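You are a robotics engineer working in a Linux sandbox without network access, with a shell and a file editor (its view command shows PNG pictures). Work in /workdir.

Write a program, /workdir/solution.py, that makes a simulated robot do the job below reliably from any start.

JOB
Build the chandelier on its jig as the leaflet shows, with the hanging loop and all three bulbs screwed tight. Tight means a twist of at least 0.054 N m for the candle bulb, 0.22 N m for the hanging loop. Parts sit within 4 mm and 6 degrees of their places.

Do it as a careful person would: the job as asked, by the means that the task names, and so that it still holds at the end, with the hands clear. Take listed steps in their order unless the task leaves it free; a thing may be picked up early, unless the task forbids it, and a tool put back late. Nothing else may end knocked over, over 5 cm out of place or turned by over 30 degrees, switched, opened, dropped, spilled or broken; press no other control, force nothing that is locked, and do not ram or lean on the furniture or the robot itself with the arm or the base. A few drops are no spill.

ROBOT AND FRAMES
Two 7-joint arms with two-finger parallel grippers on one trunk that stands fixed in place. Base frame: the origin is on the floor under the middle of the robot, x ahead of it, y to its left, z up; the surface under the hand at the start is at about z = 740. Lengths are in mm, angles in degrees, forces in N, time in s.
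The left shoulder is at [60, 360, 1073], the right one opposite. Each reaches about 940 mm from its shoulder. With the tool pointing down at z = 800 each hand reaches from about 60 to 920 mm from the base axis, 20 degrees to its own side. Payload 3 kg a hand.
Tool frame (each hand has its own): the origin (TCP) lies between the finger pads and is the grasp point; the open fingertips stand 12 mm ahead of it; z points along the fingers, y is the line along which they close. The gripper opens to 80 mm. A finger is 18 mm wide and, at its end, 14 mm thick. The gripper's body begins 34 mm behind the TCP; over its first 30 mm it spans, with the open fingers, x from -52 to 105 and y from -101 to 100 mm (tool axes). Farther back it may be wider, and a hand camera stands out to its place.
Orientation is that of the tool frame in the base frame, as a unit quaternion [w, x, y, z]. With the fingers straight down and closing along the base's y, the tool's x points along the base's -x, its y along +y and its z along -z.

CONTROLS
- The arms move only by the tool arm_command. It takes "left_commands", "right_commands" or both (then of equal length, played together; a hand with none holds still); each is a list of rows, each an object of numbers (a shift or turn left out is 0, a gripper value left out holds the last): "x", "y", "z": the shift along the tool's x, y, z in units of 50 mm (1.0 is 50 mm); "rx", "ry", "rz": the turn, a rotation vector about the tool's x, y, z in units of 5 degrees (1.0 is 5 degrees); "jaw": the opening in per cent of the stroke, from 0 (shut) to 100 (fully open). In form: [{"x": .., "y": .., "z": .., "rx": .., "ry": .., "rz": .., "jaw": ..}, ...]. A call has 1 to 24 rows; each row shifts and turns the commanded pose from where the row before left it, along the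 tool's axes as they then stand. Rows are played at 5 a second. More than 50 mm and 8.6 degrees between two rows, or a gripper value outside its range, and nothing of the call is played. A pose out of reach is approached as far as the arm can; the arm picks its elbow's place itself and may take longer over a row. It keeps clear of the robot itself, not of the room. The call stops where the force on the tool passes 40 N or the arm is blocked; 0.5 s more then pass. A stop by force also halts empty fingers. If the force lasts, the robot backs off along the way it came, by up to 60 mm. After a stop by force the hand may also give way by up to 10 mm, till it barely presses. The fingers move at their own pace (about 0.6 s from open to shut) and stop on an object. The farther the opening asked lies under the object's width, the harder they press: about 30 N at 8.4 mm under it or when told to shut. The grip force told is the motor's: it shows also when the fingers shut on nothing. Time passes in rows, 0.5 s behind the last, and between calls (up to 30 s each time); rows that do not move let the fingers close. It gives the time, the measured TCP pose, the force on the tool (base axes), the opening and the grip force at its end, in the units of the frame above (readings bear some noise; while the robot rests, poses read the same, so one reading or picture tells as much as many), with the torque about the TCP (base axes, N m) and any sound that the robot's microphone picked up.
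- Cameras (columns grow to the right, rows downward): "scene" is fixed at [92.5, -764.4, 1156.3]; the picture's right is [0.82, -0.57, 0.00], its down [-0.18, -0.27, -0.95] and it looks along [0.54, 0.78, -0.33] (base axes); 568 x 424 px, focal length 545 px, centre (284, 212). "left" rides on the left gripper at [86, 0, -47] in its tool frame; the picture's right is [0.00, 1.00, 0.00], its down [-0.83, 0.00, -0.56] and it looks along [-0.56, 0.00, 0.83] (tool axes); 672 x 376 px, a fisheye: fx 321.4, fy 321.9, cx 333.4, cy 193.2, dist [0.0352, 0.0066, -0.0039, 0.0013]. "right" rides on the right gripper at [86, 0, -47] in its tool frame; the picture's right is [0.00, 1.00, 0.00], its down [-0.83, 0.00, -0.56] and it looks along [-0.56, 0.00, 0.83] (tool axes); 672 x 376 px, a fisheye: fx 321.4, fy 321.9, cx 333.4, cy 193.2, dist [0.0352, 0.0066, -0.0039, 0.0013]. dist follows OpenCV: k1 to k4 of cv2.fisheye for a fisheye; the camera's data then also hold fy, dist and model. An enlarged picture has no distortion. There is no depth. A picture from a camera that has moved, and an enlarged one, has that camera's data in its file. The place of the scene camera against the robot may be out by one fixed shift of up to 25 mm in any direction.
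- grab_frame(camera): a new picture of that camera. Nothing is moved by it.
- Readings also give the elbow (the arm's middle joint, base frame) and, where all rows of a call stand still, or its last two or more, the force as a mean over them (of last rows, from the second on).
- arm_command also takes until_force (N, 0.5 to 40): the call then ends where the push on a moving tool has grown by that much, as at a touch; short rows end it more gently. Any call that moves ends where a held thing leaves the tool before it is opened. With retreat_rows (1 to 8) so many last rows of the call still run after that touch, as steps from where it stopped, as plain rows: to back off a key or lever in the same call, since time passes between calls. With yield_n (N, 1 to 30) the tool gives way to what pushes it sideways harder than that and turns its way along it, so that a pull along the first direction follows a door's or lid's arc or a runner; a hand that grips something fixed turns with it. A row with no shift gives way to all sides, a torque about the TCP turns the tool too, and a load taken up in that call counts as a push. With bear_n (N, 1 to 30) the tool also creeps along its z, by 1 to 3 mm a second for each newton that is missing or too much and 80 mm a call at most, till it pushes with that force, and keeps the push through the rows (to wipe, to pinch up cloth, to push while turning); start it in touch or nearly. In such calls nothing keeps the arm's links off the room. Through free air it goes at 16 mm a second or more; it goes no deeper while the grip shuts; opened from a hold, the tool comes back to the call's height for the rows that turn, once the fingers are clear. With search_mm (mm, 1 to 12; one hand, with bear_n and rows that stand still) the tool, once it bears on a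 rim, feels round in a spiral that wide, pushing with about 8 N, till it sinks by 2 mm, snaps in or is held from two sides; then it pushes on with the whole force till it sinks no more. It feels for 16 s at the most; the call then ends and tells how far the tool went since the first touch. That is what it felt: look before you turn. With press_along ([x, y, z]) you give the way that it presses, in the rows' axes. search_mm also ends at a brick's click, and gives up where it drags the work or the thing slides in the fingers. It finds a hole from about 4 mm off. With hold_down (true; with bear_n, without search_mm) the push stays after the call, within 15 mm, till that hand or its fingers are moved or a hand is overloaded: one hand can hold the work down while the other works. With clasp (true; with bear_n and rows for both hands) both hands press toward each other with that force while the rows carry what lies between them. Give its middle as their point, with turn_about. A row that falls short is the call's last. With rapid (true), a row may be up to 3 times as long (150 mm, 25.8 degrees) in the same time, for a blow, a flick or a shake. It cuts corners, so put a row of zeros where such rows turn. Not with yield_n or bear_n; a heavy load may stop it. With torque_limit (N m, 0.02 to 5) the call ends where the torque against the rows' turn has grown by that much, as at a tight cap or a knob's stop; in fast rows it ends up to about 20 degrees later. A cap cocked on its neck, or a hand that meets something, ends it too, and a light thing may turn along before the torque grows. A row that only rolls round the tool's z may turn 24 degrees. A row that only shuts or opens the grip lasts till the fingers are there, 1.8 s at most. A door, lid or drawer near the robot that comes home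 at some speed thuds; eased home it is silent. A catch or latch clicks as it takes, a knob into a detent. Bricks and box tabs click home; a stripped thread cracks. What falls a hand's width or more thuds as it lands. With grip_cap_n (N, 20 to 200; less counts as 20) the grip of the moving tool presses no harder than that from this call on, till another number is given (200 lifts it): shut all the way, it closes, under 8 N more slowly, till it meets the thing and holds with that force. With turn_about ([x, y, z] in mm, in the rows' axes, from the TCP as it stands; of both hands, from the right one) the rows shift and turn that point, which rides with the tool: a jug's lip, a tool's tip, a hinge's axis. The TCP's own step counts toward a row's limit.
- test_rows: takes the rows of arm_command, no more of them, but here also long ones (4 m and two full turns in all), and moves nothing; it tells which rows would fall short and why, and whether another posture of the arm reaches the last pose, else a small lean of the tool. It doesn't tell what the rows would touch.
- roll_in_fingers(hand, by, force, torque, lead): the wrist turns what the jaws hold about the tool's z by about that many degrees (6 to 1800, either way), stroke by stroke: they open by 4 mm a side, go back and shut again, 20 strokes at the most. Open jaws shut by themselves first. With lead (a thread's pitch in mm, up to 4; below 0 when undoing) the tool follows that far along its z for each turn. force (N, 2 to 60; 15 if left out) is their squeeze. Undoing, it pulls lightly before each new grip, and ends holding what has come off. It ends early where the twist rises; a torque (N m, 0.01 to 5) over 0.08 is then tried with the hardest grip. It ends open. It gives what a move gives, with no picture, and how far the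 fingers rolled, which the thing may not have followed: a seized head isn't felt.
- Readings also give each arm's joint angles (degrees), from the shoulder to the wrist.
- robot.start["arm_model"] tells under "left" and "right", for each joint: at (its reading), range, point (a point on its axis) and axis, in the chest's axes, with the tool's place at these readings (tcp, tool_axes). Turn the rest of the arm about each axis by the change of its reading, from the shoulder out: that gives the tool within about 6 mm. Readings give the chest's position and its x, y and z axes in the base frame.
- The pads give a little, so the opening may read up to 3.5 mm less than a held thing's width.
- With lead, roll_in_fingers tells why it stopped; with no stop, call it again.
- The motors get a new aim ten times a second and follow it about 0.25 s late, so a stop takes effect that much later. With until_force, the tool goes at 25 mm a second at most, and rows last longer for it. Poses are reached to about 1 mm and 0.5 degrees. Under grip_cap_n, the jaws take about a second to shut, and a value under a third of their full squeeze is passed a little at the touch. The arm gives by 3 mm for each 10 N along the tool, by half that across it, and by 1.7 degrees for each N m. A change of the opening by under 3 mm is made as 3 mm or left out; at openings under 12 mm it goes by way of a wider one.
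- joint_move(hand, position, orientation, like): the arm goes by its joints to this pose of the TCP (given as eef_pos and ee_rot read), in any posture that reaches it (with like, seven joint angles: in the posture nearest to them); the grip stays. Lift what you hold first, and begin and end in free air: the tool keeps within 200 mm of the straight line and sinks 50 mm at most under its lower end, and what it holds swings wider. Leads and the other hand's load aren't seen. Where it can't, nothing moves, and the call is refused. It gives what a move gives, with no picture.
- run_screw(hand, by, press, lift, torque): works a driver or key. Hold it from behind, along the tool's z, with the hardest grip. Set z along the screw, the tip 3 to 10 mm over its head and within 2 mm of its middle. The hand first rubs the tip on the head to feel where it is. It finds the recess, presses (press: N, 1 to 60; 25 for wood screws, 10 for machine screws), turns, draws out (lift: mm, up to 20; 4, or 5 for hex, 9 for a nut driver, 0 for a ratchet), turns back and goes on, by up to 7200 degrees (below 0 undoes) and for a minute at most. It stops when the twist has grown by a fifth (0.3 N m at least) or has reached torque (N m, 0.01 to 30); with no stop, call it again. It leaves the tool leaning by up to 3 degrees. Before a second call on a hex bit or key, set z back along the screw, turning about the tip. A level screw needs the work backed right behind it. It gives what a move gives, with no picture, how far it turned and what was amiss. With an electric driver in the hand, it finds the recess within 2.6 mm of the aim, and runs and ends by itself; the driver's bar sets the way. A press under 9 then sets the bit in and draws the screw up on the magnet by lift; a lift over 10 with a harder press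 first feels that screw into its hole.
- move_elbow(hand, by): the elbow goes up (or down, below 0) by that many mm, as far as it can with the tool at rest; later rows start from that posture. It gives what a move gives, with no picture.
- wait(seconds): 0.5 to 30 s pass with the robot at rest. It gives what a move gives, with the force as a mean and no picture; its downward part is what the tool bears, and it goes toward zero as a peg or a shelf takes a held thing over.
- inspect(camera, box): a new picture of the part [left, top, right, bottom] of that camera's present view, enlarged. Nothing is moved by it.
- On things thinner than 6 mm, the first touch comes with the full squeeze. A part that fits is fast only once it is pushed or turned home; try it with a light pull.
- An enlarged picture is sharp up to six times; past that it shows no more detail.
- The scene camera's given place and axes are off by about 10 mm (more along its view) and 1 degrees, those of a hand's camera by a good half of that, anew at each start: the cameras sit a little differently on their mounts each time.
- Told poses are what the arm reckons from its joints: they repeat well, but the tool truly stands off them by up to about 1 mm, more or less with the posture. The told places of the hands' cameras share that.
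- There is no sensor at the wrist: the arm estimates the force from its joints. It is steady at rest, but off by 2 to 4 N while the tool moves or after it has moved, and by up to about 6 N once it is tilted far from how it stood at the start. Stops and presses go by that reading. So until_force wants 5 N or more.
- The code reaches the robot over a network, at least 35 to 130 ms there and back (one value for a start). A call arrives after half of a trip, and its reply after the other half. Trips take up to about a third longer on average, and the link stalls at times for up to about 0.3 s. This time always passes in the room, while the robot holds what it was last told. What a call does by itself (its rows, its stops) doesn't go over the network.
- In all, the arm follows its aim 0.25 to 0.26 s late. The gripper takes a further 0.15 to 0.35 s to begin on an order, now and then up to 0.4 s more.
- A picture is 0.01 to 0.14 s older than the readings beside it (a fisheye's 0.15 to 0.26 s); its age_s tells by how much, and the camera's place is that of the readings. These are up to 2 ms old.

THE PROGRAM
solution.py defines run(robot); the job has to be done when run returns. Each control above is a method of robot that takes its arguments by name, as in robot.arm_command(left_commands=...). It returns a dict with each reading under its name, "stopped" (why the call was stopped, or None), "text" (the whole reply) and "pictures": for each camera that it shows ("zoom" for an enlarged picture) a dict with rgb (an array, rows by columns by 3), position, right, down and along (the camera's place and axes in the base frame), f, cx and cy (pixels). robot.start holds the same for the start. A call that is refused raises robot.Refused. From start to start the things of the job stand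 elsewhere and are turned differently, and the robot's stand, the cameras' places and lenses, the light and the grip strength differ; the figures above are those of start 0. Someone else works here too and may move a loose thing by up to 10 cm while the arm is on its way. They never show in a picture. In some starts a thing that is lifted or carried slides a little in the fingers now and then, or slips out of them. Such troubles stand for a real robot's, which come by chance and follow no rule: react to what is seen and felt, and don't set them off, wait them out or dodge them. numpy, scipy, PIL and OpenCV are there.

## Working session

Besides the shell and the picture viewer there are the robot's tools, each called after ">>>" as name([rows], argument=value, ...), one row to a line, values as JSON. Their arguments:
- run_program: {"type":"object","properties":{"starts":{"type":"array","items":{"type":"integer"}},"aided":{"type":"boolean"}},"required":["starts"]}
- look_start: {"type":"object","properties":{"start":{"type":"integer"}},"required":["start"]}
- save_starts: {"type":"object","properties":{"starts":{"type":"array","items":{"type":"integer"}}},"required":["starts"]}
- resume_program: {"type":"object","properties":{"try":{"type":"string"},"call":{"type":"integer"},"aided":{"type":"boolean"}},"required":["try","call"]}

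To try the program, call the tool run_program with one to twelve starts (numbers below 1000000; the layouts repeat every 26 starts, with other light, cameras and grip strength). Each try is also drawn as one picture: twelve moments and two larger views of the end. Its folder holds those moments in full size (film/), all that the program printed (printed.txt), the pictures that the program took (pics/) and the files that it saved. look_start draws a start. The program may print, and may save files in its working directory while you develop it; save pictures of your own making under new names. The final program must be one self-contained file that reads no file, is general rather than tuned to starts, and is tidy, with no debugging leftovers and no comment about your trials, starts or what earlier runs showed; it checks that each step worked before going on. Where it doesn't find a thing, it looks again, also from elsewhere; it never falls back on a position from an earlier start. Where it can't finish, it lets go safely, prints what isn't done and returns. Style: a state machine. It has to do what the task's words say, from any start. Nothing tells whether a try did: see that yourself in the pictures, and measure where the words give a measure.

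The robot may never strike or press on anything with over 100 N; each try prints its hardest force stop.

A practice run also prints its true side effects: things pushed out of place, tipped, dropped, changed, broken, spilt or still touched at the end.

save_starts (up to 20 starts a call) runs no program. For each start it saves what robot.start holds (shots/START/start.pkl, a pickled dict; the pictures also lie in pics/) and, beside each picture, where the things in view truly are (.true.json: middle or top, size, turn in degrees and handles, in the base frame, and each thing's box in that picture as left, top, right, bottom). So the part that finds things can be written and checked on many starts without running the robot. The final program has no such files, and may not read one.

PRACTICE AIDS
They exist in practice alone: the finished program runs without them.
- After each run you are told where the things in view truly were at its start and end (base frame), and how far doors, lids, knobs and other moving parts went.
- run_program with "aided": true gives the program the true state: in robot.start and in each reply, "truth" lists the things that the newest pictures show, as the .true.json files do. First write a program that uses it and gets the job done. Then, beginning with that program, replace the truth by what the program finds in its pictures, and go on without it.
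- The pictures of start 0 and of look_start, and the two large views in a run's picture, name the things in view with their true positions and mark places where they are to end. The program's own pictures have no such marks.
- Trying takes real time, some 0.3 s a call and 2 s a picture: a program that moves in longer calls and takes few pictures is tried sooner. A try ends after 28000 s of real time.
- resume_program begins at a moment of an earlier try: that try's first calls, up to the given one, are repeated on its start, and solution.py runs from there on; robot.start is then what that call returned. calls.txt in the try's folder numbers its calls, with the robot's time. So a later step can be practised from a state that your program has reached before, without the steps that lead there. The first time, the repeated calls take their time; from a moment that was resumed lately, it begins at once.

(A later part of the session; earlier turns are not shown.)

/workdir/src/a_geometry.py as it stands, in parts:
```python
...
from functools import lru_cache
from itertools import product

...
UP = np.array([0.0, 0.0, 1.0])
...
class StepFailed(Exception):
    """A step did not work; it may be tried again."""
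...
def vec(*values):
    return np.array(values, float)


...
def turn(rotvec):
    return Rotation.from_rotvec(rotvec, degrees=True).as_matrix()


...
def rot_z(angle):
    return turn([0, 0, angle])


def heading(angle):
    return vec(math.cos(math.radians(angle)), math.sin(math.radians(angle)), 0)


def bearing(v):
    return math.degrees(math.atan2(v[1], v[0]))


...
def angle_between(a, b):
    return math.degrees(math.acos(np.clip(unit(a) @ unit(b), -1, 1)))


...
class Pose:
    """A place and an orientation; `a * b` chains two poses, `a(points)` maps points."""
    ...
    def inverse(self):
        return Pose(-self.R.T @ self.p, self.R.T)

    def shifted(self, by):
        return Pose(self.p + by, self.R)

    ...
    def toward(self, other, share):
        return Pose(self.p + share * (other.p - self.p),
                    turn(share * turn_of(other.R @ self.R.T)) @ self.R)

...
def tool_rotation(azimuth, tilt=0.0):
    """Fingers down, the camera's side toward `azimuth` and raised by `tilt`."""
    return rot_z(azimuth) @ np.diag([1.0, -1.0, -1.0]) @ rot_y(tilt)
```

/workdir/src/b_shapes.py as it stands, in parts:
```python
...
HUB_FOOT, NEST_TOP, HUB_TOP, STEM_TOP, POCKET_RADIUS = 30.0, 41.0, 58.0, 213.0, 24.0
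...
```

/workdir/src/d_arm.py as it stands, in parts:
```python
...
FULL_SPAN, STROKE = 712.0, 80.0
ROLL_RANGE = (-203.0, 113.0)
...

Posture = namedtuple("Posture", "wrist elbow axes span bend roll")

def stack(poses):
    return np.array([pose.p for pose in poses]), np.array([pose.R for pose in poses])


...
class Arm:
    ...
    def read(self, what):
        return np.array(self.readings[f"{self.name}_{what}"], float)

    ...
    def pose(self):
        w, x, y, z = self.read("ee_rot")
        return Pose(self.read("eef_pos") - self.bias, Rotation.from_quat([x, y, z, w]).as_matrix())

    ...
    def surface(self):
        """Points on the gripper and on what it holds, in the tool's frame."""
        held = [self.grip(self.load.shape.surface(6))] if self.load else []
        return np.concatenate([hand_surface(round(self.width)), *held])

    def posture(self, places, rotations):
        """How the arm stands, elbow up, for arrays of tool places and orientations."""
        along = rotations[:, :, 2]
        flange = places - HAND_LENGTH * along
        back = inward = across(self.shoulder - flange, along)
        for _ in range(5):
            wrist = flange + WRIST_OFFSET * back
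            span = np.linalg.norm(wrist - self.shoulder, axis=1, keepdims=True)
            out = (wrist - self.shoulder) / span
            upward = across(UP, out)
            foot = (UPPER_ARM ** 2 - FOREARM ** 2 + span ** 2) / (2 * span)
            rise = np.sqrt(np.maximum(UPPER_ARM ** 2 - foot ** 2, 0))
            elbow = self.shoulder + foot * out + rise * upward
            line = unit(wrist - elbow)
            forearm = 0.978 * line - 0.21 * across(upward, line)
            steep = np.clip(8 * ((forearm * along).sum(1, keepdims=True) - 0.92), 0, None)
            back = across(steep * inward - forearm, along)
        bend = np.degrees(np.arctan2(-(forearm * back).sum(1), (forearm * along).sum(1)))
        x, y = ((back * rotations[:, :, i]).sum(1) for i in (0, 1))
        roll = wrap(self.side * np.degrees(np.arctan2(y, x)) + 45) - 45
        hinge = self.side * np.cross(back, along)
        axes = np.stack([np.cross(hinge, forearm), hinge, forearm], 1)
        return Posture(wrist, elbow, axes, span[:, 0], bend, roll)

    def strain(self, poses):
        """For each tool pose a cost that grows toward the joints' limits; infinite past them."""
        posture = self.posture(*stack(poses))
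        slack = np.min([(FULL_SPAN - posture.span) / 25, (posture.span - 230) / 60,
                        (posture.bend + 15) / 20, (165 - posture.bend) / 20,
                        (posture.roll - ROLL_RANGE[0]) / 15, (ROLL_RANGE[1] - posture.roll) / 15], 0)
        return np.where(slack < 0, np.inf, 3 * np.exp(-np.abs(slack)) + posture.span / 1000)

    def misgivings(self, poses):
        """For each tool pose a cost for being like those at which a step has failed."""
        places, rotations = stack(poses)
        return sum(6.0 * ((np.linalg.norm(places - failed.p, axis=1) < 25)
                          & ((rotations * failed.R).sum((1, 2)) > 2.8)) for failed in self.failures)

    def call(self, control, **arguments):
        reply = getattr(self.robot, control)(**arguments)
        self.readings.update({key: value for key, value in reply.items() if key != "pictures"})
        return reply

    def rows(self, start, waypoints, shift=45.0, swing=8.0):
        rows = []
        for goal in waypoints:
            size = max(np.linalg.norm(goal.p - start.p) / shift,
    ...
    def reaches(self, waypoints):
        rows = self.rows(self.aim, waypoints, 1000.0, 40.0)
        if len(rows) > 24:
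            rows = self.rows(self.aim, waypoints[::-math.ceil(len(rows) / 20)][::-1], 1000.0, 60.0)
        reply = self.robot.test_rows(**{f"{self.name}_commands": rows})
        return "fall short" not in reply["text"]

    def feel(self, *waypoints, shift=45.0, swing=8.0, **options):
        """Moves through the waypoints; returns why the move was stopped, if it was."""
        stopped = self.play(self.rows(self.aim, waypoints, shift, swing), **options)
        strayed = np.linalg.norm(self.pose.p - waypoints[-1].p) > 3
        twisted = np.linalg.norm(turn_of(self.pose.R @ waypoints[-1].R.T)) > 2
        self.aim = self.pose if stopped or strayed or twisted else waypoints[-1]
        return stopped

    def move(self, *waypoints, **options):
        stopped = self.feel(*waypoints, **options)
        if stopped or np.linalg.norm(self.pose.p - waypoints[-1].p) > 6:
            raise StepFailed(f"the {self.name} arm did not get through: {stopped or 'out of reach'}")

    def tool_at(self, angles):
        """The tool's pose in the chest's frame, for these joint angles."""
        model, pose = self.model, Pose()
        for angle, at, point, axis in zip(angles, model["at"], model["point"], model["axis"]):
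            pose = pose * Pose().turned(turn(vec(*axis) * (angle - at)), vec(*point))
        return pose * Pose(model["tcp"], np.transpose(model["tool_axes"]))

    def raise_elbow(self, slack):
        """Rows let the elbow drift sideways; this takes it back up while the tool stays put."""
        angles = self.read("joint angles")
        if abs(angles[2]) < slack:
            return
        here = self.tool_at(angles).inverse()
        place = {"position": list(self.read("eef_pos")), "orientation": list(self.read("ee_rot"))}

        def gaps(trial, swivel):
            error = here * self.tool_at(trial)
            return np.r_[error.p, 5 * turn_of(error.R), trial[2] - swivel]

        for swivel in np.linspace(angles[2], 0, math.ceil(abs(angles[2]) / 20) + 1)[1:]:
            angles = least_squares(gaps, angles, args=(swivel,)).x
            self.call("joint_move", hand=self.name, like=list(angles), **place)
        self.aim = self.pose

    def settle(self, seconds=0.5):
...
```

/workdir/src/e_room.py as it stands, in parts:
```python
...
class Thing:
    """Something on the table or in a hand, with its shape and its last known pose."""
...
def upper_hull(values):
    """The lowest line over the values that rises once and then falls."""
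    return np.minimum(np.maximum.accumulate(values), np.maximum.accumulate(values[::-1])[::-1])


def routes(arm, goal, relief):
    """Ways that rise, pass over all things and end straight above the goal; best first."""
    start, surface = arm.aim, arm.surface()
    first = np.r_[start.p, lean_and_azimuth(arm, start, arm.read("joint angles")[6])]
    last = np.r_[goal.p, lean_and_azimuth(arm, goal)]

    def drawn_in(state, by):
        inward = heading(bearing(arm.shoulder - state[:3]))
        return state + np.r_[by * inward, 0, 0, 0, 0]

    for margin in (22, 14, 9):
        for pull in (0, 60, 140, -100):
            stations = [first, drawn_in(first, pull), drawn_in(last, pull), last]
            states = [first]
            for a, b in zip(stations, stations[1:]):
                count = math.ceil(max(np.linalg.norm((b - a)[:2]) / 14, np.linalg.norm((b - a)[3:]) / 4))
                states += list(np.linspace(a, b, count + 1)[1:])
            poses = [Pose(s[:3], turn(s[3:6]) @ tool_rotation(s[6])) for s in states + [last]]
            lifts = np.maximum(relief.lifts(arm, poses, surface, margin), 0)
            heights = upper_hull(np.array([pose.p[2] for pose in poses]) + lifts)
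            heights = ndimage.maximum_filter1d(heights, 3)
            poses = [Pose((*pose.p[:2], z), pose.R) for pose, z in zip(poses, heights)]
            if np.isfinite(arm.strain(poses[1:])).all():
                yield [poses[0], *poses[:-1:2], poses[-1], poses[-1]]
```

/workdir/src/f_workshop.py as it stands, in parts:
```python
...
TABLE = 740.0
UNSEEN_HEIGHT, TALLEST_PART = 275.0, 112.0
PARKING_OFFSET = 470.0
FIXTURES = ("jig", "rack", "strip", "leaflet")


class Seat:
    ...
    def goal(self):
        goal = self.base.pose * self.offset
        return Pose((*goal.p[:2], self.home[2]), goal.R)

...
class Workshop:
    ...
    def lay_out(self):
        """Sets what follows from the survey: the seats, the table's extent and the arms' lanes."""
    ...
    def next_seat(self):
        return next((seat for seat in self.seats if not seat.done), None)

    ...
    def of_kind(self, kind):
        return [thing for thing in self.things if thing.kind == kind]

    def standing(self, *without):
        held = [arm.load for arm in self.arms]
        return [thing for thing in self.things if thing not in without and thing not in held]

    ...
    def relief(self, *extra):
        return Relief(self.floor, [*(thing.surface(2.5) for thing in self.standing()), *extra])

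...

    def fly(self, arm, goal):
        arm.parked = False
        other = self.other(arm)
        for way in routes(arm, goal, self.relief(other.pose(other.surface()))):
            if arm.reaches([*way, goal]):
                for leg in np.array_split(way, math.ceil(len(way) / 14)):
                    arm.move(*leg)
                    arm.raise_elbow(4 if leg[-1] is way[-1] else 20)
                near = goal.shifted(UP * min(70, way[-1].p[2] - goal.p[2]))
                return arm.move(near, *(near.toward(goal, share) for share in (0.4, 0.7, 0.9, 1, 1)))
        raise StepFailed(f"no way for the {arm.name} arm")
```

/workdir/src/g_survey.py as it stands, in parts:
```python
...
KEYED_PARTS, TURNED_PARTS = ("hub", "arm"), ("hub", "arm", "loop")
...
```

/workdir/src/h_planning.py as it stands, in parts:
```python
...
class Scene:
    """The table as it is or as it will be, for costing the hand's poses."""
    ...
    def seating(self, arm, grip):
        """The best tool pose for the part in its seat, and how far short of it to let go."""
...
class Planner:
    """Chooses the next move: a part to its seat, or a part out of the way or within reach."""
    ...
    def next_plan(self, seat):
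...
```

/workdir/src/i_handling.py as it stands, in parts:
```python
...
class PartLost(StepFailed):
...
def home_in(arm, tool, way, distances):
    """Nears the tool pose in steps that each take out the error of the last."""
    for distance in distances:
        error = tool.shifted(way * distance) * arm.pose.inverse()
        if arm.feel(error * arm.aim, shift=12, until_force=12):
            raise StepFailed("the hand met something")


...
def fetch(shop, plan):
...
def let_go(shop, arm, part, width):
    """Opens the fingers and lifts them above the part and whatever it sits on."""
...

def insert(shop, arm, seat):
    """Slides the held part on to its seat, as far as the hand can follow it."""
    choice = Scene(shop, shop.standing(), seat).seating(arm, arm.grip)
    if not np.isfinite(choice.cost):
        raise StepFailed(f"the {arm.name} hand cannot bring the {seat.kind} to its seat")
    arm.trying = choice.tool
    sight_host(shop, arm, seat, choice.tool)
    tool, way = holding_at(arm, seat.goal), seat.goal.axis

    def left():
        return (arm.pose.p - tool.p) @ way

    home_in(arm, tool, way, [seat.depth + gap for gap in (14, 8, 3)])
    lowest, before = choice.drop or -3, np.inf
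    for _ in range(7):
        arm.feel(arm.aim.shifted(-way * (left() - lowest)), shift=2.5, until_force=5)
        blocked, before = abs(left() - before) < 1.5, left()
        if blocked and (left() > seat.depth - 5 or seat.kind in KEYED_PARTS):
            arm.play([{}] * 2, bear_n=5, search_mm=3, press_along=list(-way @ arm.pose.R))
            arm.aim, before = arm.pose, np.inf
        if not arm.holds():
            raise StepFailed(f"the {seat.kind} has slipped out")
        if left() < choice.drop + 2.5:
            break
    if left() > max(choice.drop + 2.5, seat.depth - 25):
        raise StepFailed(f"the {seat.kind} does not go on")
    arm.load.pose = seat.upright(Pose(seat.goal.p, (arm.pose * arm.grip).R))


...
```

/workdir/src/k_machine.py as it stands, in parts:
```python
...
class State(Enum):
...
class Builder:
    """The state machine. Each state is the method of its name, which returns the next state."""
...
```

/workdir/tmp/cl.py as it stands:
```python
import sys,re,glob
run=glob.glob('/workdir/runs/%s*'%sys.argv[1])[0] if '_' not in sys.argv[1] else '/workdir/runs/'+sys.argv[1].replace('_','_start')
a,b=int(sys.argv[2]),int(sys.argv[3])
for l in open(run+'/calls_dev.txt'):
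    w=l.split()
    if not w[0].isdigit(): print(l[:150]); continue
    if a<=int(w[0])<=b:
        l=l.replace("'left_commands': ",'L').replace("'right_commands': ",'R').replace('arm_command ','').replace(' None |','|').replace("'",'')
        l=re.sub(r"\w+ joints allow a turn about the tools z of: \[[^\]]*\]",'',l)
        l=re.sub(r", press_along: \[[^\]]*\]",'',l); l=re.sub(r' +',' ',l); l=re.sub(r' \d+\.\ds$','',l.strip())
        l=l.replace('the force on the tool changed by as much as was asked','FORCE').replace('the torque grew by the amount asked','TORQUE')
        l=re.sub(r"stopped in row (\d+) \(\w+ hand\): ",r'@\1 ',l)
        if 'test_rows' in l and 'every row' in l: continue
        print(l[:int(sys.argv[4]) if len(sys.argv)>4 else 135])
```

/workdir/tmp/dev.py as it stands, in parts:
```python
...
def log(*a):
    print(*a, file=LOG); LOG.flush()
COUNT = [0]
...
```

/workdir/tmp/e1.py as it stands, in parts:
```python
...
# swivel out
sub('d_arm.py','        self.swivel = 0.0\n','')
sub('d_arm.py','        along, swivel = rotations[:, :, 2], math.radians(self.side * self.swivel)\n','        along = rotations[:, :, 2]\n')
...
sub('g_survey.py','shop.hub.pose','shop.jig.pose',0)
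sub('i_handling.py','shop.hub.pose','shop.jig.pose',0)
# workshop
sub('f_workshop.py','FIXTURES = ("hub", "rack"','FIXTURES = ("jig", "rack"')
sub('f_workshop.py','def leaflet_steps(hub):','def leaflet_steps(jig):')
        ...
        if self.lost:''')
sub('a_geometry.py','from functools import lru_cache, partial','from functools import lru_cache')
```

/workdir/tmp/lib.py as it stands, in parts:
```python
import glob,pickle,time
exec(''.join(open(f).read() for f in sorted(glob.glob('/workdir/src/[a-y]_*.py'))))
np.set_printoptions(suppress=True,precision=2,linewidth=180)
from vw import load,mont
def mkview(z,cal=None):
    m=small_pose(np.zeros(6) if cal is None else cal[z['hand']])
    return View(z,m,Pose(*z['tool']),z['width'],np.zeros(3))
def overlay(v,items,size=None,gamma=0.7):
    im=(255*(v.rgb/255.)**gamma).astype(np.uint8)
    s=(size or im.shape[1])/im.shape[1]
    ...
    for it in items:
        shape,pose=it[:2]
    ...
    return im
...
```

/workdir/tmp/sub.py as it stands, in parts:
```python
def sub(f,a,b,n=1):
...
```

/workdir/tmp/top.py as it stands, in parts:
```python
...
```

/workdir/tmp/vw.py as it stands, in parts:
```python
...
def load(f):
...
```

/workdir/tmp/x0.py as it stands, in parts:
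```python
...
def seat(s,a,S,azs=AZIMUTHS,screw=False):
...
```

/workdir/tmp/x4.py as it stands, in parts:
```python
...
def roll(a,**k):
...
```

```bash
cd /workdir/tmp; python3 cl.py 034_3 270 274 200; cat >> top.py <<'E'
def restore(run,n):
    st=pickle.load(open('/workdir/runs/%s/st%04d.pkl'%(run.replace('_','_start'),n),'rb'))
    class Fake: start=pickle.load(open('/workdir/shots/%d/start.pkl'%(int(run.split('_')[1])%26),'rb'))
    s=Workshop(Fake)
    s.things=[Thing(k,Pose(p,R)) for k,p,R in st['things']]; s.jig=s.of_kind('jig')[0]; s.lay_out(); s.area=st['area']
    for x,(i,d) in zip(s.seats,st['seats']): x.part,x.done=(None if i is None else s.things[i]),d
    for a,(m,bias,parked,lane) in zip(s.arms,st['arms']): a.mount,a.bias,a.parked,a.lane,a.calibrated=Pose(*m),bias,parked,lane,True
    return s
E
cat > q3.py <<'E'
from top import *
s=restore('034_3',259); seat=s.next_seat(); p=Planner(s).next_plan(seat); arm=p.arm
print(p.tool.p,bearing(p.tool.R[:,0]))
arm.aim=p.tool.shifted(UP*35); arm.readings['left_grip_width']=17; arm.load=p.part; arm.grip=p.tool.inverse()*p.part.pose
arm.readings['left_joint angles']=[0,0,0,0,0,0,arm.posture(*stack([arm.aim])).roll[0]]
c=Scene(s,s.standing(),seat).seating(arm,arm.grip); goal=c.tool.shifted(UP*42)
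for t in (arm.aim,c.tool,goal,goal.shifted(UP*100),goal.shifted(UP*200)):
    q=arm.posture(*stack([t])); print(t.p,bearing(t.R[:,0]),q.span,q.bend,q.roll,arm.strain([t]))
_s=arm.strain
def st(poses):
    r=_s(poses); q=arm.posture(*stack(poses)); print('z',max(x.p[2] for x in poses),'span',q.span.max(),'roll',q.roll.min(),q.roll.max(),'bend',q.bend.min(),np.isinf(r).sum()); return r
arm.strain=st
print(len(list(routes(arm,goal,s.relief()))))
E
python3 q3.py
```

```text
270 413.1 {L1, until_force: 12} p [670.5 400.1 879.3] F [1. 0.9 2.1] M [-0.01, 0.05, 0.2] w 34.5 0.1 None q [-3, 25, -1, 114, 0, 41, 86] e [270, 372, 1323] |
271 415.1 {L7, until_force: 8} p [670.6 400.1 849.6] F [-0.5 -1.2 0.8] M [0.03, -0.23, 0.26] w 34.5 0.0 None q [-3, 29, -1, 114, 1, 37, 86] e [284, 372, 1311] |
272 416.5 {L1} p [670.6 400.1 849.6] F [-1.6 -0.9 0.2] M [0.08, -0.22, 0.36] w 17.4 41.0 None q [-3, 29, -1, 114, 1, 37, 86] e [284, 372, 1311] |
273 417.8 {L3} p [670.2 400.4 885. ] F [ 0.9 1.6 -3.3] M [-0.27, 0.0, 0.08] w 17.4 40.7 None q [-3, 25, -1, 114, 1, 41, 86] e [267, 371, 1325] |
274 inspect {camera: left, box: [53, 127, 402, 376]}
[668.93 402.18 849.21] -89.97400044679249
[668.93 402.18 884.21] -89.97400044679249 [522.75] [41.28] [86.06] [1.02]
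[783.58  52.7  863.5 ] 90.15932119572561 [698.14] [64.98] [-66.84] [2.42]
[783.58  52.7  905.5 ] 90.15932119572561 [699.26] [68.76] [-66.84] [2.5]
[ 783.58   52.7  1005.5 ] 90.15932119572561 [711.96] [81.67] [-66.84] [3.71]
[ 783.58   52.7  1105.5 ] 90.15932119572561 [738.11] [96.82] [-66.84] [inf]
z 1052.2000126118194 span 722.566624523519 roll -66.83649218565779 82.80063535705949 bend 52.194541142617354 4
z 1054.4042833299457 span 722.566624523519 roll -66.83649218565779 86.05639873754433 bend 48.1335515651033 2
z 1054.808566460541 span 722.566624523519 roll -66.83649218565779 86.05639873754433 bend 44.875564190600265 2
z 1052.2000126118194 span 805.4508423132183 roll -66.83649218565779 86.05639873754433 bend 53.014932639914356 28
z 1047.4000248188506 span 721.3439479093114 roll -66.83649218565779 82.80063535705949 bend 51.197826567983974 3
z 1047.4000248188506 span 721.3439479093114 roll -66.83649218565779 86.05639873754433 bend 47.042018347995736 2
z 1047.4000248188506 span 721.3439479093114 roll -66.83649218565779 86.05639873754433 bend 43.61801354586671 2
z 1047.4000248188506 span 804.4142337010439 roll -66.83649218565779 86.05639873754433 bend 52.03143466268207 28
z 1044.4000248188506 span 715.4071409723234 roll -66.83649218565779 82.80063535705949 bend 50.57865828214008 1
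z 1044.4000248188506 span 720.5949562940878 roll -66.83649218565779 86.05639873754433 bend 46.36218724461774 1
z 1044.4000248188506 span 720.5949562940878 roll -66.83649218565779 86.05639873754433 bend 42.83178556656687 1
z 961.2000001397076 span 803.806108075474 roll -66.83649218565779 86.05639873754433 bend 51.42075337180971 26
0
```

```bash
cd /workdir/tmp; grep -n "CAL\|truth\|^## \(insert\|screw\)" ../runs/034_start3/dev.txt | cut -c1-170 | awk 'NR<4 || NR>60' | grep -A1 "insert\|screw\|CAL" | grep -v "^--" | tail -44; ls ../runs/034_start3 | grep -v pkl; python3 -c "
import json;d=json.load(open('/workdir/shots/3/pics/000_scene.true.json'))
d=d['things'] if isinstance(d,dict) else d
for x in d:
    if 'jig' in x['name'] or 'hub' in x['name'] or 'plate' in x['name']: print(x)"
```

```text
76:CAL left [ 1.8  1.1 15.5] [-0.54, -0.7, 0.34] [ 1.4 -1.8 -0.2] [659.6  52.4 740. ]
77:CAL right [ 1.4 -2.5 -9.7] [0.16, 0.1, 0.44] [ 0.   0.  -0.1] [659.6  52.4 740. ]
128:   truth [([639.0, -71.0, 790.0], -80.0, 0)]
389:## insert call 1060 t 1633.0 bulb 
393:   truth [([784.0, 46.0, 892.0], -114.0, 0)]
394:## screw call 1076 t 1654.5 bulb 
396:   truth [([785.0, 49.0, 892.0], -113.0, 0)]
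411:## insert call 1293 t 1949.5 bulb 
415:   truth [([785.0, 49.0, 892.0], -113.0, 0)]
416:## screw call 1310 t 1972.9 bulb 
418:   truth [([785.0, 48.0, 892.0], -114.0, 0)]
426:## insert call 1406 t 2134.1 shade 
431:   truth [([786.0, 50.0, 875.0], 103.0, 1), ([540.0, -363.0, 795.0], 60.0, 0), ([902.0, -288.0, 795.0], 93.0, 0)]
439:## insert call 1439 t 2186.1 shade 
444:   truth [([786.0, 50.0, 875.0], 103.0, 1), ([592.0, -56.0, 877.0], 90.0, 0), ([902.0, -288.0, 795.0], 93.0, 0)]
452:## insert call 1469 t 2231.8 shade 
457:   truth [([786.0, 50.0, 875.0], 103.0, 1), ([592.0, -56.0, 877.0], 90.0, 0), ([598.0, 160.0, 875.0], 74.0, 1)]
calls.txt
calls_dev.txt
dev.txt
film
film.png
pics
printed.txt
solution.py
{'name': 'hub cover', 'centre': [639.0, -72.0, 755.0], 'size': [82.0, 82.0, 30.0], 'yaw': -80.0, 'tilt': 0, 'foot_top_z': [740.0, 770.0], 'box': [326, 214, 363, 251]}
```

```bash
cd /workdir/tmp; sed -n '396,446p' ../runs/034_start3/dev.txt | cut -c1-190; python3 - <<'E'
from top import *
s=restore('034_3',259); print(s.jig.pose.p,bearing(s.jig.pose.R[:,0]),[x.home for x in s.seats if x.kind=='bulb'])
E
```

```text
   truth [([785.0, 49.0, 892.0], -113.0, 0)]
## plan call 1257 t 1899.5 bulb 
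   PLAN bulb [ 841.4 -317.4  760.3] right az -5 tilt 24 Hold(height=6, width=11) left seat 19.0
## fetch call 1257 t 1899.5 bulb 
   fit bulb [1265] at [ 843.8 -319.3  762.9] d [ 2.4 -1.9  2.5] r [-0.3 -1.8 -1.6] score 0.67
   fit bulb [1271] at [ 843.1 -319.9  796.8] d [ 0.2  0.2 -0.2] r [ 0.1  0.4 -0.6] score 0.41
   fit bulb [1271] at [ 842.5 -319.6  796.5] d [-0.4  0.4 -0.6] r [ 0.2  0.5 -1.5] score 0.42
   truth [([785.0, 49.0, 892.0], -113.0, 0)]
## hand_over call 1271 t 1916.8 bulb 
   fit bulb [1279] at [460.  199.5 843.9] d [-0.3 -0.  -0.5] r [-0.3  0.1 -0.1] score 0.42
   fit bulb [1279] at [460.1 201.8 844.5] d [-0.2  2.2  0.1] r [-2.7  0.9 -0.6] score 0.53
   fit bulb [1286] at [460.5 205.  844.2] d [ 0.4  3.2 -0.3] r [ 2.7  1.  -1.4] score 0.81
   fit bulb [1293] at [462.  205.4 843.7] d [ 0.9  0.1 -0.4] r [-0.2  0.2 -0.2] score 0.63
   fit bulb [1293] at [461.7 203.7 843.8] d [ 0.6 -1.6 -0.3] r [-0.6  0.5 -0.6] score 0.73
   truth [([785.0, 49.0, 892.0], -113.0, 0)]
## insert call 1293 t 1949.5 bulb 
   fit bulb [1304] at [613.9 158.9 895. ] d [ 0.5 -0.7  0.5] r [ 0.1 -0.6 -0. ] score 0.66
   fit bulb [1304] at [613.4 158.9 895.3] d [-0.  -0.7  0.9] r [-0.6  0.8  0. ] score 0.59
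   fit arm [1305] at [599.2 159.3 761.4] d [-0.5  0.6  0.1] r [-0.1 -0.  -0. ] score 0.73
   truth [([785.0, 49.0, 892.0], -113.0, 0)]
## screw call 1310 t 1972.9 bulb 
   fit bulb [1392] at [598.9 161.9 861.7] d [0.7 1.5 0.2] r [ 0.3 -0.   0. ] score 0.79
   truth [([785.0, 48.0, 892.0], -114.0, 0)]
## plan call 1392 t 2114.9 bulb 
   PLAN shade [517.6 -51.8 739.8] left az 40 tilt 10 Hold(height=96, width=54) left seat 3.9
## fetch call 1392 t 2114.9 shade 
   fit shade [1400] at [518.3 -51.1 739.3] d [ 0.7  0.8 -0.5] r [0. 0. 0.] score 0.69
   fit shade [1406] at [518.4 -51.1 775.5] d [ 0.6 -0.8  0.9] r [-0.  -0.1 -0. ] score 0.73
   fit shade [1406] at [518.6 -50.9 776.5] d [ 0.8 -0.6  1.9] r [ 0.1 -0.2 -0. ] score 0.74
   truth [([518.0, -53.0, 830.0], 162.0, 0), ([540.0, -363.0, 795.0], 60.0, 0), ([902.0, -288.0, 795.0], 93.0, 0)]
## insert call 1406 t 2134.1 shade 
   fit shade [1411] at [770.5  56.7 949.3] d [0.5 0.8 0.9] r [0.4 0.2 0. ] score 0.78
   fit shade [1411] at [770.6  56.6 950. ] d [0.6 0.7 1.7] r [0.3 0.1 0. ] score 0.79
   fit cup [1412] at [783.6  50.9 817.1] d [ 0.4 -0.1  0.2] r [0.  0.2 0. ] score 0.85
   fit shade [1421] at [785.3  50.9 819.3] d [ 1.7  0.  -1.7] r [-0.4  0.6  0. ] score 0.76
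   truth [([786.0, 50.0, 875.0], 103.0, 1), ([540.0, -363.0, 795.0], 60.0, 0), ([902.0, -288.0, 795.0], 93.0, 0)]
## plan call 1421 t 2159.3 shade 
   PLAN shade [ 539.5 -361.8  740. ] right az 160 tilt 0 Hold(height=96, width=54) right seat 1.7
## fetch call 1421 t 2159.3 shade 
   fit shade [1433] at [ 540.1 -361.9  739.3] d [ 0.6 -0.1 -0.7] r [ 0. -0.  0.] score 0.69
   fit shade [1439] at [ 541.  -361.5  773.8] d [0.7 0.3 0.2] r [ 0.  -0.7  0. ] score 0.66
   fit shade [1439] at [ 541.  -361.5  773.8] d [0.7 0.3 0.2] r [ 0.  -0.8  0. ] score 0.66
   truth [([786.0, 50.0, 875.0], 103.0, 1), ([540.0, -362.0, 830.0], 60.0, 0), ([902.0, -288.0, 795.0], 93.0, 0)]
## insert call 1439 t 2186.1 shade 
   fit shade [1445] at [610.8 -53.5 948.1] d [ 0.3 -0.6 -0.2] r [-0.3 -0.1 -0. ] score 0.64
   fit shade [1445] at [610.8 -53.5 948.1] d [ 0.4 -0.6 -0.2] r [-0.3 -0.2 -0. ] score 0.64
   fit cup [1446] at [593.8 -52.8 817.5] d [-3.3  2.7  0.2] r [-0.1  0.  -0. ] score 0.83
   fit shade [1455] at [592.  -54.7 821.4] d [-1.8 -1.8  0.4] r [-0.4  0.7  0. ] score 0.73
   truth [([786.0, 50.0, 875.0], 103.0, 1), ([592.0, -56.0, 877.0], 90.0, 0), ([902.0, -288.0, 795.0], 93.0, 0)]
## plan call 1455 t 2212.0 shade 
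   PLAN shade [ 902.1 -286.4  739.9] right az 10 tilt 20 Hold(height=96, width=54) right seat 5.8
[659.58  52.36 740.  ] 0.15932119572561168 [array([783.58,  52.7 , 869.5 ]), array([597.88, -55.2 , 869.5 ]), array([597.28, 159.57, 869.5 ])]
```

```bash
cd /workdir/tmp; grep -n "fit arm\|fit hub\|## insert\|## screw" ../runs/034_start3/dev.txt | awk -F: '$1>130' | grep -B1 "at \[ *59\|at \[ *60" | grep "fit" | cut -c1-150 | grep -- "-5[0-9]\.\|-6[0-9]\." ; grep -n "## screw\|## plan" ../runs/034_start3/dev.txt | tail -9; python3 cl.py 034_3 1245 1257 130
```

```text
196:   fit arm [336] at [598.2 -57.1 804.9] d [ 1.  -0.4  0.8] r [ 0.1 -0.3 -0. ] score 0.63
197:   fit arm [336] at [598.2 -57.1 804.9] d [ 1.  -0.4  0.8] r [ 0.1 -0.3 -0. ] score 0.63
199:   fit arm [345] at [598.5 -54.9 760.9] d [ 0.9 -0.5 -1.6] r [ 0.9 -0.8  0.3] score 0.63
298:   fit arm [733] at [597.6 -53.5 761.1] d [-0.9  1.4  0.2] r [-0.1  0.1 -0. ] score 0.61
337:   fit arm [827] at [597.  -54.7 761.3] d [-0.6 -1.2  0.1] r [0.  0.1 0. ] score 0.83
392:   fit arm [1071] at [596.9 -53.8 761.3] d [-0.1  0.8  0.1] r [-0.  0.  0.] score 0.74
372:## screw call 921 t 1419.3 bulb 
375:## plan call 1028 t 1589.2 bulb 
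394:## screw call 1076 t 1654.5 bulb 
397:## plan call 1257 t 1899.5 bulb 
416:## screw call 1310 t 1972.9 bulb 
419:## plan call 1392 t 2114.9 bulb 
432:## plan call 1421 t 2159.3 shade 
445:## plan call 1455 t 2212.0 shade 
458:## plan call 1485 t 2259.8 shade 
1245 1885.9 {R1} p [594.8 -55.7 903.9] F [ 1.5 0.1 -0.8] M [0.35, 0.03, -0.12] w 30.6 40.9 None q [17, 23, 13, 115, -7, 40, -157] 
1246 1886.8 {R1, torque_limit: 0.25} p [594.8 -55.5 903.9] F [ 0.4 0.4 -0.7] M [0.4, -0.04, -0.06] w 30.6 41.3 None q [18, 23, 12,
1247 1888.4 {R6, torque_limit: 0.25} p [594.9 -55. 903.5] F [ 1. -1.6 -1.5] M [0.24, 0.08, -0.05] w 30.9 41.2 @5 TORQUE; the comma
1248 1889.3 {R1} p [594.5 -54.7 903.5] F [ 0.1 -1.5 -0.7] M [0.22, 0.11, 0.03] w 30.9 40.5 None q [25, 23, 5, 114, -4, 41, -125] e
1249 1890.1 {R1} p [594.4 -54.7 903.5] F [ 0.1 -1.5 -1.3] M [0.28, 0.05, 0.09] w 30.9 40.9 None q [25, 23, 5, 114, -4, 41, -123] e
1250 1891.1 {R1} p [593.8 -54.2 903.6] F [-1.4 -0.6 -1.7] M [0.49, 0.2, 0.42] w 30.9 41.1 None q [25, 23, 5, 114, -4, 41, -121] e 
1251 1892.4 {R1} p [594.3 -54.7 903.6] F [ 0.3 -1.7 -1.5] M [0.43, 0.15, 0.05] w 47.7 0.0 None q [25, 23, 5, 114, -4, 41, -121] e 
1252 1894.3 {R1} p [594.3 -54.6 903.5] F [ 0.8 -1.4 -1.4] M [0.39, 0.16, 0.05] w 30.9 41.1 None q [25, 23, 5, 114, -4, 41, -121] e
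1253 1895.2 {R1, until_force: 12} p [595.6 -55.2 903.8] F [-3.4 -0.7 -0.3] M [0.42, 0.14, 0.07] w 30.9 41.1 None q [25, 23, 5, 114
1254 1896.0 {R1, until_force: 12} p [596.4 -55.5 903.8] F [-5.7 0.4 0.3] M [0.27, 0.04, 0.52] w 30.9 41.1 None q [25, 23, 5, 114, 
1255 1897.7 {R1} p [596.1 -55.3 903.8] F [ 0.1 -2.2 -1.1] M [0.24, -0.12, 0.07] w 48.0 0.0 None q [25, 23, 5, 114, -4, 42, -122] e
1256 1899.5 {R6} p [598. -57.6 957.3] F [ 0.4 -0.6 -1.9] M [0.28, 0.04, -0.25] w 48.0 0.1 None q [24, 18, 5, 112, -4, 48, -121] e 
1257 inspect {camera: right, box: [271, 162, 390, 309]}
```

```bash
cd /workdir/tmp; cat > e2.py <<'E'
from sub import sub
# --- arm
sub('d_arm.py','''        posture = self.posture(*stack(poses))
        slack = np.min([(FULL_SPAN - posture.span) / 25, (posture.span - 230) / 60,
                        (posture.bend + 15) / 20, (165 - posture.bend) / 20,
                        (posture.roll - ROLL_RANGE[0]) / 15, (ROLL_RANGE[1] - posture.roll) / 15], 0)
        return np.where(slack < 0, np.inf, 3 * np.exp(-np.abs(slack)) + posture.span / 1000)
''','''        places, rotations = stack(poses)
        _, _, span, bend, roll = self.posture(places, rotations)
        lean = np.degrees(np.arccos(np.clip(-rotations[:, 2, 2], -1, 1)))
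        slack = np.min([(FULL_SPAN - span) / 25, (span - 230) / 60,
                        (bend + 15 - lean) / 20, (165 - bend) / 20,
                        (roll - ROLL_RANGE[0]) / 15, (ROLL_RANGE[1] - roll) / 15], 0)
        return np.where(slack < 0, np.inf, 3 * np.exp(-np.abs(slack)) + span / 1000)

    def is_flipped(self):
        """Whether the wrist has bent over the wrong way."""
        return abs(self.read("joint angles")[6] - self.posture(*stack([self.pose])).roll[0]) > 110
''')
sub('d_arm.py','"wrist elbow axes span bend roll"','"wrist axes span bend roll"')
sub('d_arm.py','Posture(wrist, elbow, axes,','Posture(wrist, axes,')
sub('d_arm.py','''    def raise_elbow(self, slack):
        """Rows let the elbow drift sideways; this takes it back up while the tool stays put."""
        angles = self.read("joint angles")
        if abs(angles[2]) < slack:
            return
        here = self.tool_at(angles).inverse()
        place = {"position": list(self.read("eef_pos")), "orientation": list(self.read("ee_rot"))}
''','''    def move_joints(self, pose, angles):
        x, y, z, w = Rotation.from_matrix(pose.R).as_quat().tolist()
        self.call("joint_move", hand=self.name, position=(pose.p + self.bias).tolist(),
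                  orientation=[w, x, y, z], like=[float(angle) for angle in angles])
        self.aim = self.pose

    def raise_elbow(self, slack):
        """Rows let the elbow drift sideways; this takes it back up while the tool stays put."""
        angles, pose = self.read("joint angles"), self.pose
        if abs(angles[2]) < slack:
            return
        here = self.tool_at(angles).inverse()
''')
sub('d_arm.py','''            self.call("joint_move", hand=self.name, like=list(angles), **place)
        self.aim = self.pose
''','''            self.move_joints(pose, angles)
''')
# --- routes
sub('e_room.py','''def routes(arm, goal, relief):''','''def detours(arm, first, last):
    """Stations between two states of the hand (place, lean, azimuth); direct ones come first."""
    def drawn_in(state, by):
        return np.r_[state[:3] + by * heading(bearing(arm.shoulder - state[:3])), state[3:]]

    for pull in (0, 60, 140, -100):
        yield [drawn_in(first, pull), drawn_in(last, pull)]
    middle, sideways = (first + last)[:3] / 2, heading(bearing(last - first) + 90)
    for bow, turned in product((0, 150, -150), (last, first)):
        yield [np.r_[middle + bow * sideways, turned[3:]]]


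def routes(arm, goal, relief):''')
sub('e_room.py','''
    def drawn_in(state, by):
        inward = heading(bearing(arm.shoulder - state[:3]))
        return state + np.r_[by * inward, 0, 0, 0, 0]

    for margin in (22, 14, 9):
        for pull in (0, 60, 140, -100):
            stations = [first, drawn_in(first, pull), drawn_in(last, pull), last]
            states = [first]
            for a, b in zip(stations, stations[1:]):
                count = math.ceil(max(np.linalg.norm((b - a)[:2]) / 14, np.linalg.norm((b - a)[3:]) / 4))
                states += list(np.linspace(a, b, count + 1)[1:])
            poses = [Pose(s[:3], turn(s[3:6]) @ tool_rotation(s[6])) for s in states + [last]]
            lifts = np.maximum(relief.lifts(arm, poses, surface, margin), 0)
            heights = upper_hull(np.array([pose.p[2] for pose in poses]) + lifts)
            heights = ndimage.maximum_filter1d(heights, 3)
            poses = [Pose((*pose.p[:2], z), pose.R) for pose, z in zip(poses, heights)]
            if np.isfinite(arm.strain(poses[1:])).all():
                yield [poses[0], *poses[:-1:2], poses[-1], poses[-1]]
''','''    for margin, stations in product((22, 14, 9), detours(arm, first, last)):
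        states = [first]
        for station in (*stations, last):
            step = station - states[-1]
            count = math.ceil(max(np.linalg.norm(step[:2]) / 14, np.linalg.norm(step[3:]) / 4))
            states += list(np.linspace(states[-1], station, count + 1)[1:])
        poses = [Pose(s[:3], turn(s[3:6]) @ tool_rotation(s[6])) for s in states + [last]]
        lifts = np.maximum(relief.lifts(arm, poses, surface, margin), 0)
        heights = upper_hull(np.array([pose.p[2] for pose in poses]) + lifts)
        heights = ndimage.maximum_filter1d(heights, 3)
        poses = [Pose((*pose.p[:2], z), pose.R) for pose, z in zip(poses, heights)]
        if np.isfinite(arm.strain(poses[1:])).all():
            yield [poses[0], *poses[:-1:2], poses[-1], poses[-1]]
''')
sub('f_workshop.py','''    def fly(self, arm, goal):
        arm.parked = False
        other = self.other(arm)
        for way in routes(arm, goal, self.relief(other.pose(other.surface()))):
            if arm.reaches([*way, goal]):
                for leg in np.array_split(way, math.ceil(len(way) / 14)):
                    arm.move(*leg)
                    arm.raise_elbow(4 if leg[-1] is way[-1] else 20)
                near = goal.shifted(UP * min(70, way[-1].p[2] - goal.p[2]))
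                return arm.move(near, *(near.toward(goal, share) for share in (0.4, 0.7, 0.9, 1, 1)))
        raise StepFailed(f"no way for the {arm.name} arm")
''','''    def way_to(self, arm, goal):
        other = self.other(arm)
        ways = routes(arm, goal, self.relief(other.pose(other.surface())))
        return next((way for way in islice(ways, 8) if arm.reaches([*way, goal])), None)

    def unwind(self, arm):
        """Takes an arm that is cramped straight up, and from there to an easy posture."""
        tops = (Pose((*arm.aim.p[:2], TABLE + height), arm.aim.R) for height in (500, 450, 400))
        if top := next((top for top in tops if arm.reaches([top])), None):
            arm.move(top)
            arm.move_joints(Pose((420, 300 * arm.side, TABLE + 480), tool_rotation(180)), EASY_ANGLES)

    def fly(self, arm, goal):
        way = None if arm.is_flipped() else self.way_to(arm, goal)
        if way is None and not arm.parked:
            self.unwind(arm)
            way = self.way_to(arm, goal)
        if way is None:
            raise StepFailed(f"no way for the {arm.name} arm")
        arm.parked = False
        leaning = angle_between(arm.aim.axis, goal.axis) > 25
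        for leg in np.array_split(way, math.ceil(len(way) / (8 if leaning else 14))):
            arm.move(*leg)
            arm.raise_elbow(4 if leg[-1] is way[-1] else 20)
            if arm.is_flipped():
                arm.failures.append(goal)
                raise StepFailed(f"the {arm.name} wrist has flipped over")
        near = goal.shifted(UP * min(70, way[-1].p[2] - goal.p[2]))
        arm.move(near, *(near.toward(goal, share) for share in (0.4, 0.7, 0.9, 1, 1)))
''')
sub('f_workshop.py','PARKING_OFFSET = 470.0\n','PARKING_OFFSET = 470.0\nEASY_ANGLES = (0, -30, 0, 125, 0, 85, 0)\n')
sub('a_geometry.py','import product','import islice, product')
# --- hub
sub('i_handling.py','''def insert(shop, arm, seat):''','''def ease_in(arm, seat, tool):
    """Starts the hub into its close nest: a corner dips in, is pushed home, and the rest follows."""
    corners = [seat.goal.R @ heading(30 + 60 * i) for i in range(6)]
    corner = max(corners, key=lambda corner: corner @ tool.R[:, 1] * (-1) ** len(arm.failures))

    def tipped(ahead, height, tilt):
        pose = tool.turned(turn(tilt * np.cross(UP, corner)), seat.goal(UP * HUB_FOOT))
        return pose.shifted(ahead * corner + UP * (seat.depth + height))

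    arm.move(tipped(-2.5, 12, 7), shift=10, swing=2)
    home_in(arm, tipped(-2.5, 2.6, 7), UP, [7, 4, 0])
    error = arm.aim * tipped(-2.5, 2.6, 7).inverse()
    way = (2.5, 2.6, 7), (2.5, 0, 5), (2, -2.5, 2.5), (1.5, -4, 0), (0, -6, 0)
    arm.feel(*(error * tipped(*step) for step in way), shift=1.5, swing=0.5, until_force=10)


def insert(shop, arm, seat):''')
sub('i_handling.py','''    home_in(arm, tool, way, [seat.depth + gap for gap in (14, 8, 3)])
''','''    if seat.kind == "hub":
        ease_in(arm, seat, tool)
    else:
        home_in(arm, tool, way, [seat.depth + gap for gap in (14, 8, 3)])
''')
sub('i_handling.py','''        if blocked and (left() > seat.depth - 5 or seat.kind in KEYED_PARTS):
''','''        if blocked and seat.kind != "hub" and (left() > seat.depth - 5 or seat.kind == "arm"):
''')
E
python3 e2.py
cat > ph.py <<'E'
def _probe(self):
    shop=self.shop; seat=shop.next_seat(); move=self.planner.next_plan(seat); fetch(shop,move); arm=move.arm
    _ease=globals()['ease_in']
    for k,(dx,dy,yaw) in enumerate([(0,0,0),(0,0,0),(1.5,0,0),(-1.5,0,0),(0,1.5,0),(0,-1.5,0),(0,0,1),(0,0,-1),(0,0,0)]):
        globals()['ease_in']=lambda a,s,t:_ease(a,s,t.turned(rot_z(yaw),t.p).shifted(vec(dx,dy,0)))
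        arm.failures=[Pose()]*(k%2)
        try: insert(shop,arm,seat); r='IN'
        except StepFailed as e: r=str(e)
        log('PROBE',k,dx,dy,yaw,r,'call',COUNT[0],arm.pose.p); print(k,r)
        if k<8: arm.move(arm.aim.shifted(UP*35),shift=6)
    part=arm.load; let_go(shop,arm,part,28)
    return State.END
Builder.plan=_probe
E
echo /workdir/runs/034_start2/st0234.pkl > resume.txt; cd ..; python3 build.py dev.py full.py ph.py; grep -n "\.elbow" src/*.py
```

```text
2497 lines
```

>>> resume_program(try="034_start2", call=234)

```text
start 2: the program ran to its end; ended at 549 s after 146 calls; force stops 0; side effects: none; picture: runs/035_start2/film.png
truly, at the start (base frame, mm): chandelier arm middle [617.0, 160.0, 803.0], turned -180.0 degrees; brass cup middle [574.0, 418.0, 747.0], turned 115.0 degrees; candle sleeve middle [552.0, -172.0, 765.0], turned 64.0 degrees; glass shade middle [707.0, -182.0, 795.0], turned -17.0 degrees; chandelier arm middle [617.0, 230.0, 803.0], turned -180.0 degrees; brass cup middle [475.0, 128.0, 747.0], turned -108.0 degrees; candle sleeve middle [375.0, 14.0, 765.0], turned 95.0 degrees; glass shade middle [750.0, -286.0, 795.0], turned -92.0 degrees; chandelier arm middle [617.0, 300.0, 803.0], turned -180.0 degrees; brass cup middle [456.0, 340.0, 747.0], turned -73.0 degrees; candle sleeve middle [435.0, 203.0, 765.0], turned -180.0 degrees; glass shade middle [713.0, -473.0, 795.0], turned 175.0 degrees; hub cover middle [454.0, -28.0, 755.0], turned -17.0 degrees; stem column middle [538.0, -457.0, 777.0], turned -28.0 degrees; brass collar middle [508.0, -353.0, 752.0], turned 23.0 degrees; candle bulb middle [639.0, -43.0, 757.0], turned -147.0 degrees
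truly, at the end (base frame, mm): chandelier arm middle [617.0, 160.0, 803.0], turned -180.0 degrees; brass cup middle [574.0, 418.0, 747.0], turned 115.0 degrees; candle sleeve middle [552.0, -172.0, 765.0], turned 64.0 degrees; glass shade middle [707.0, -182.0, 795.0], turned -17.0 degrees; chandelier arm middle [617.0, 230.0, 803.0], turned -180.0 degrees; brass cup middle [475.0, 128.0, 747.0], turned -108.0 degrees; candle sleeve middle [375.0, 14.0, 765.0], turned 95.0 degrees; glass shade middle [750.0, -286.0, 795.0], turned -92.0 degrees; chandelier arm middle [617.0, 300.0, 803.0], turned -180.0 degrees; brass cup middle [456.0, 340.0, 747.0], turned -73.0 degrees; candle sleeve middle [435.0, 203.0, 765.0], turned -180.0 degrees; glass shade middle [713.0, -473.0, 795.0], turned 175.0 degrees; hub cover middle [454.0, -28.0, 755.0], turned -17.0 degrees; stem column middle [538.0, -457.0, 777.0], turned -28.0 degrees; brass collar middle [508.0, -353.0, 752.0], turned 23.0 degrees; candle bulb middle [400.0, -436.0, 757.0], turned -178.0 degrees
0 IN
1 IN
2 IN
3 the hub does not go on
4 IN
5 IN
6 IN
7 IN
8 IN
```

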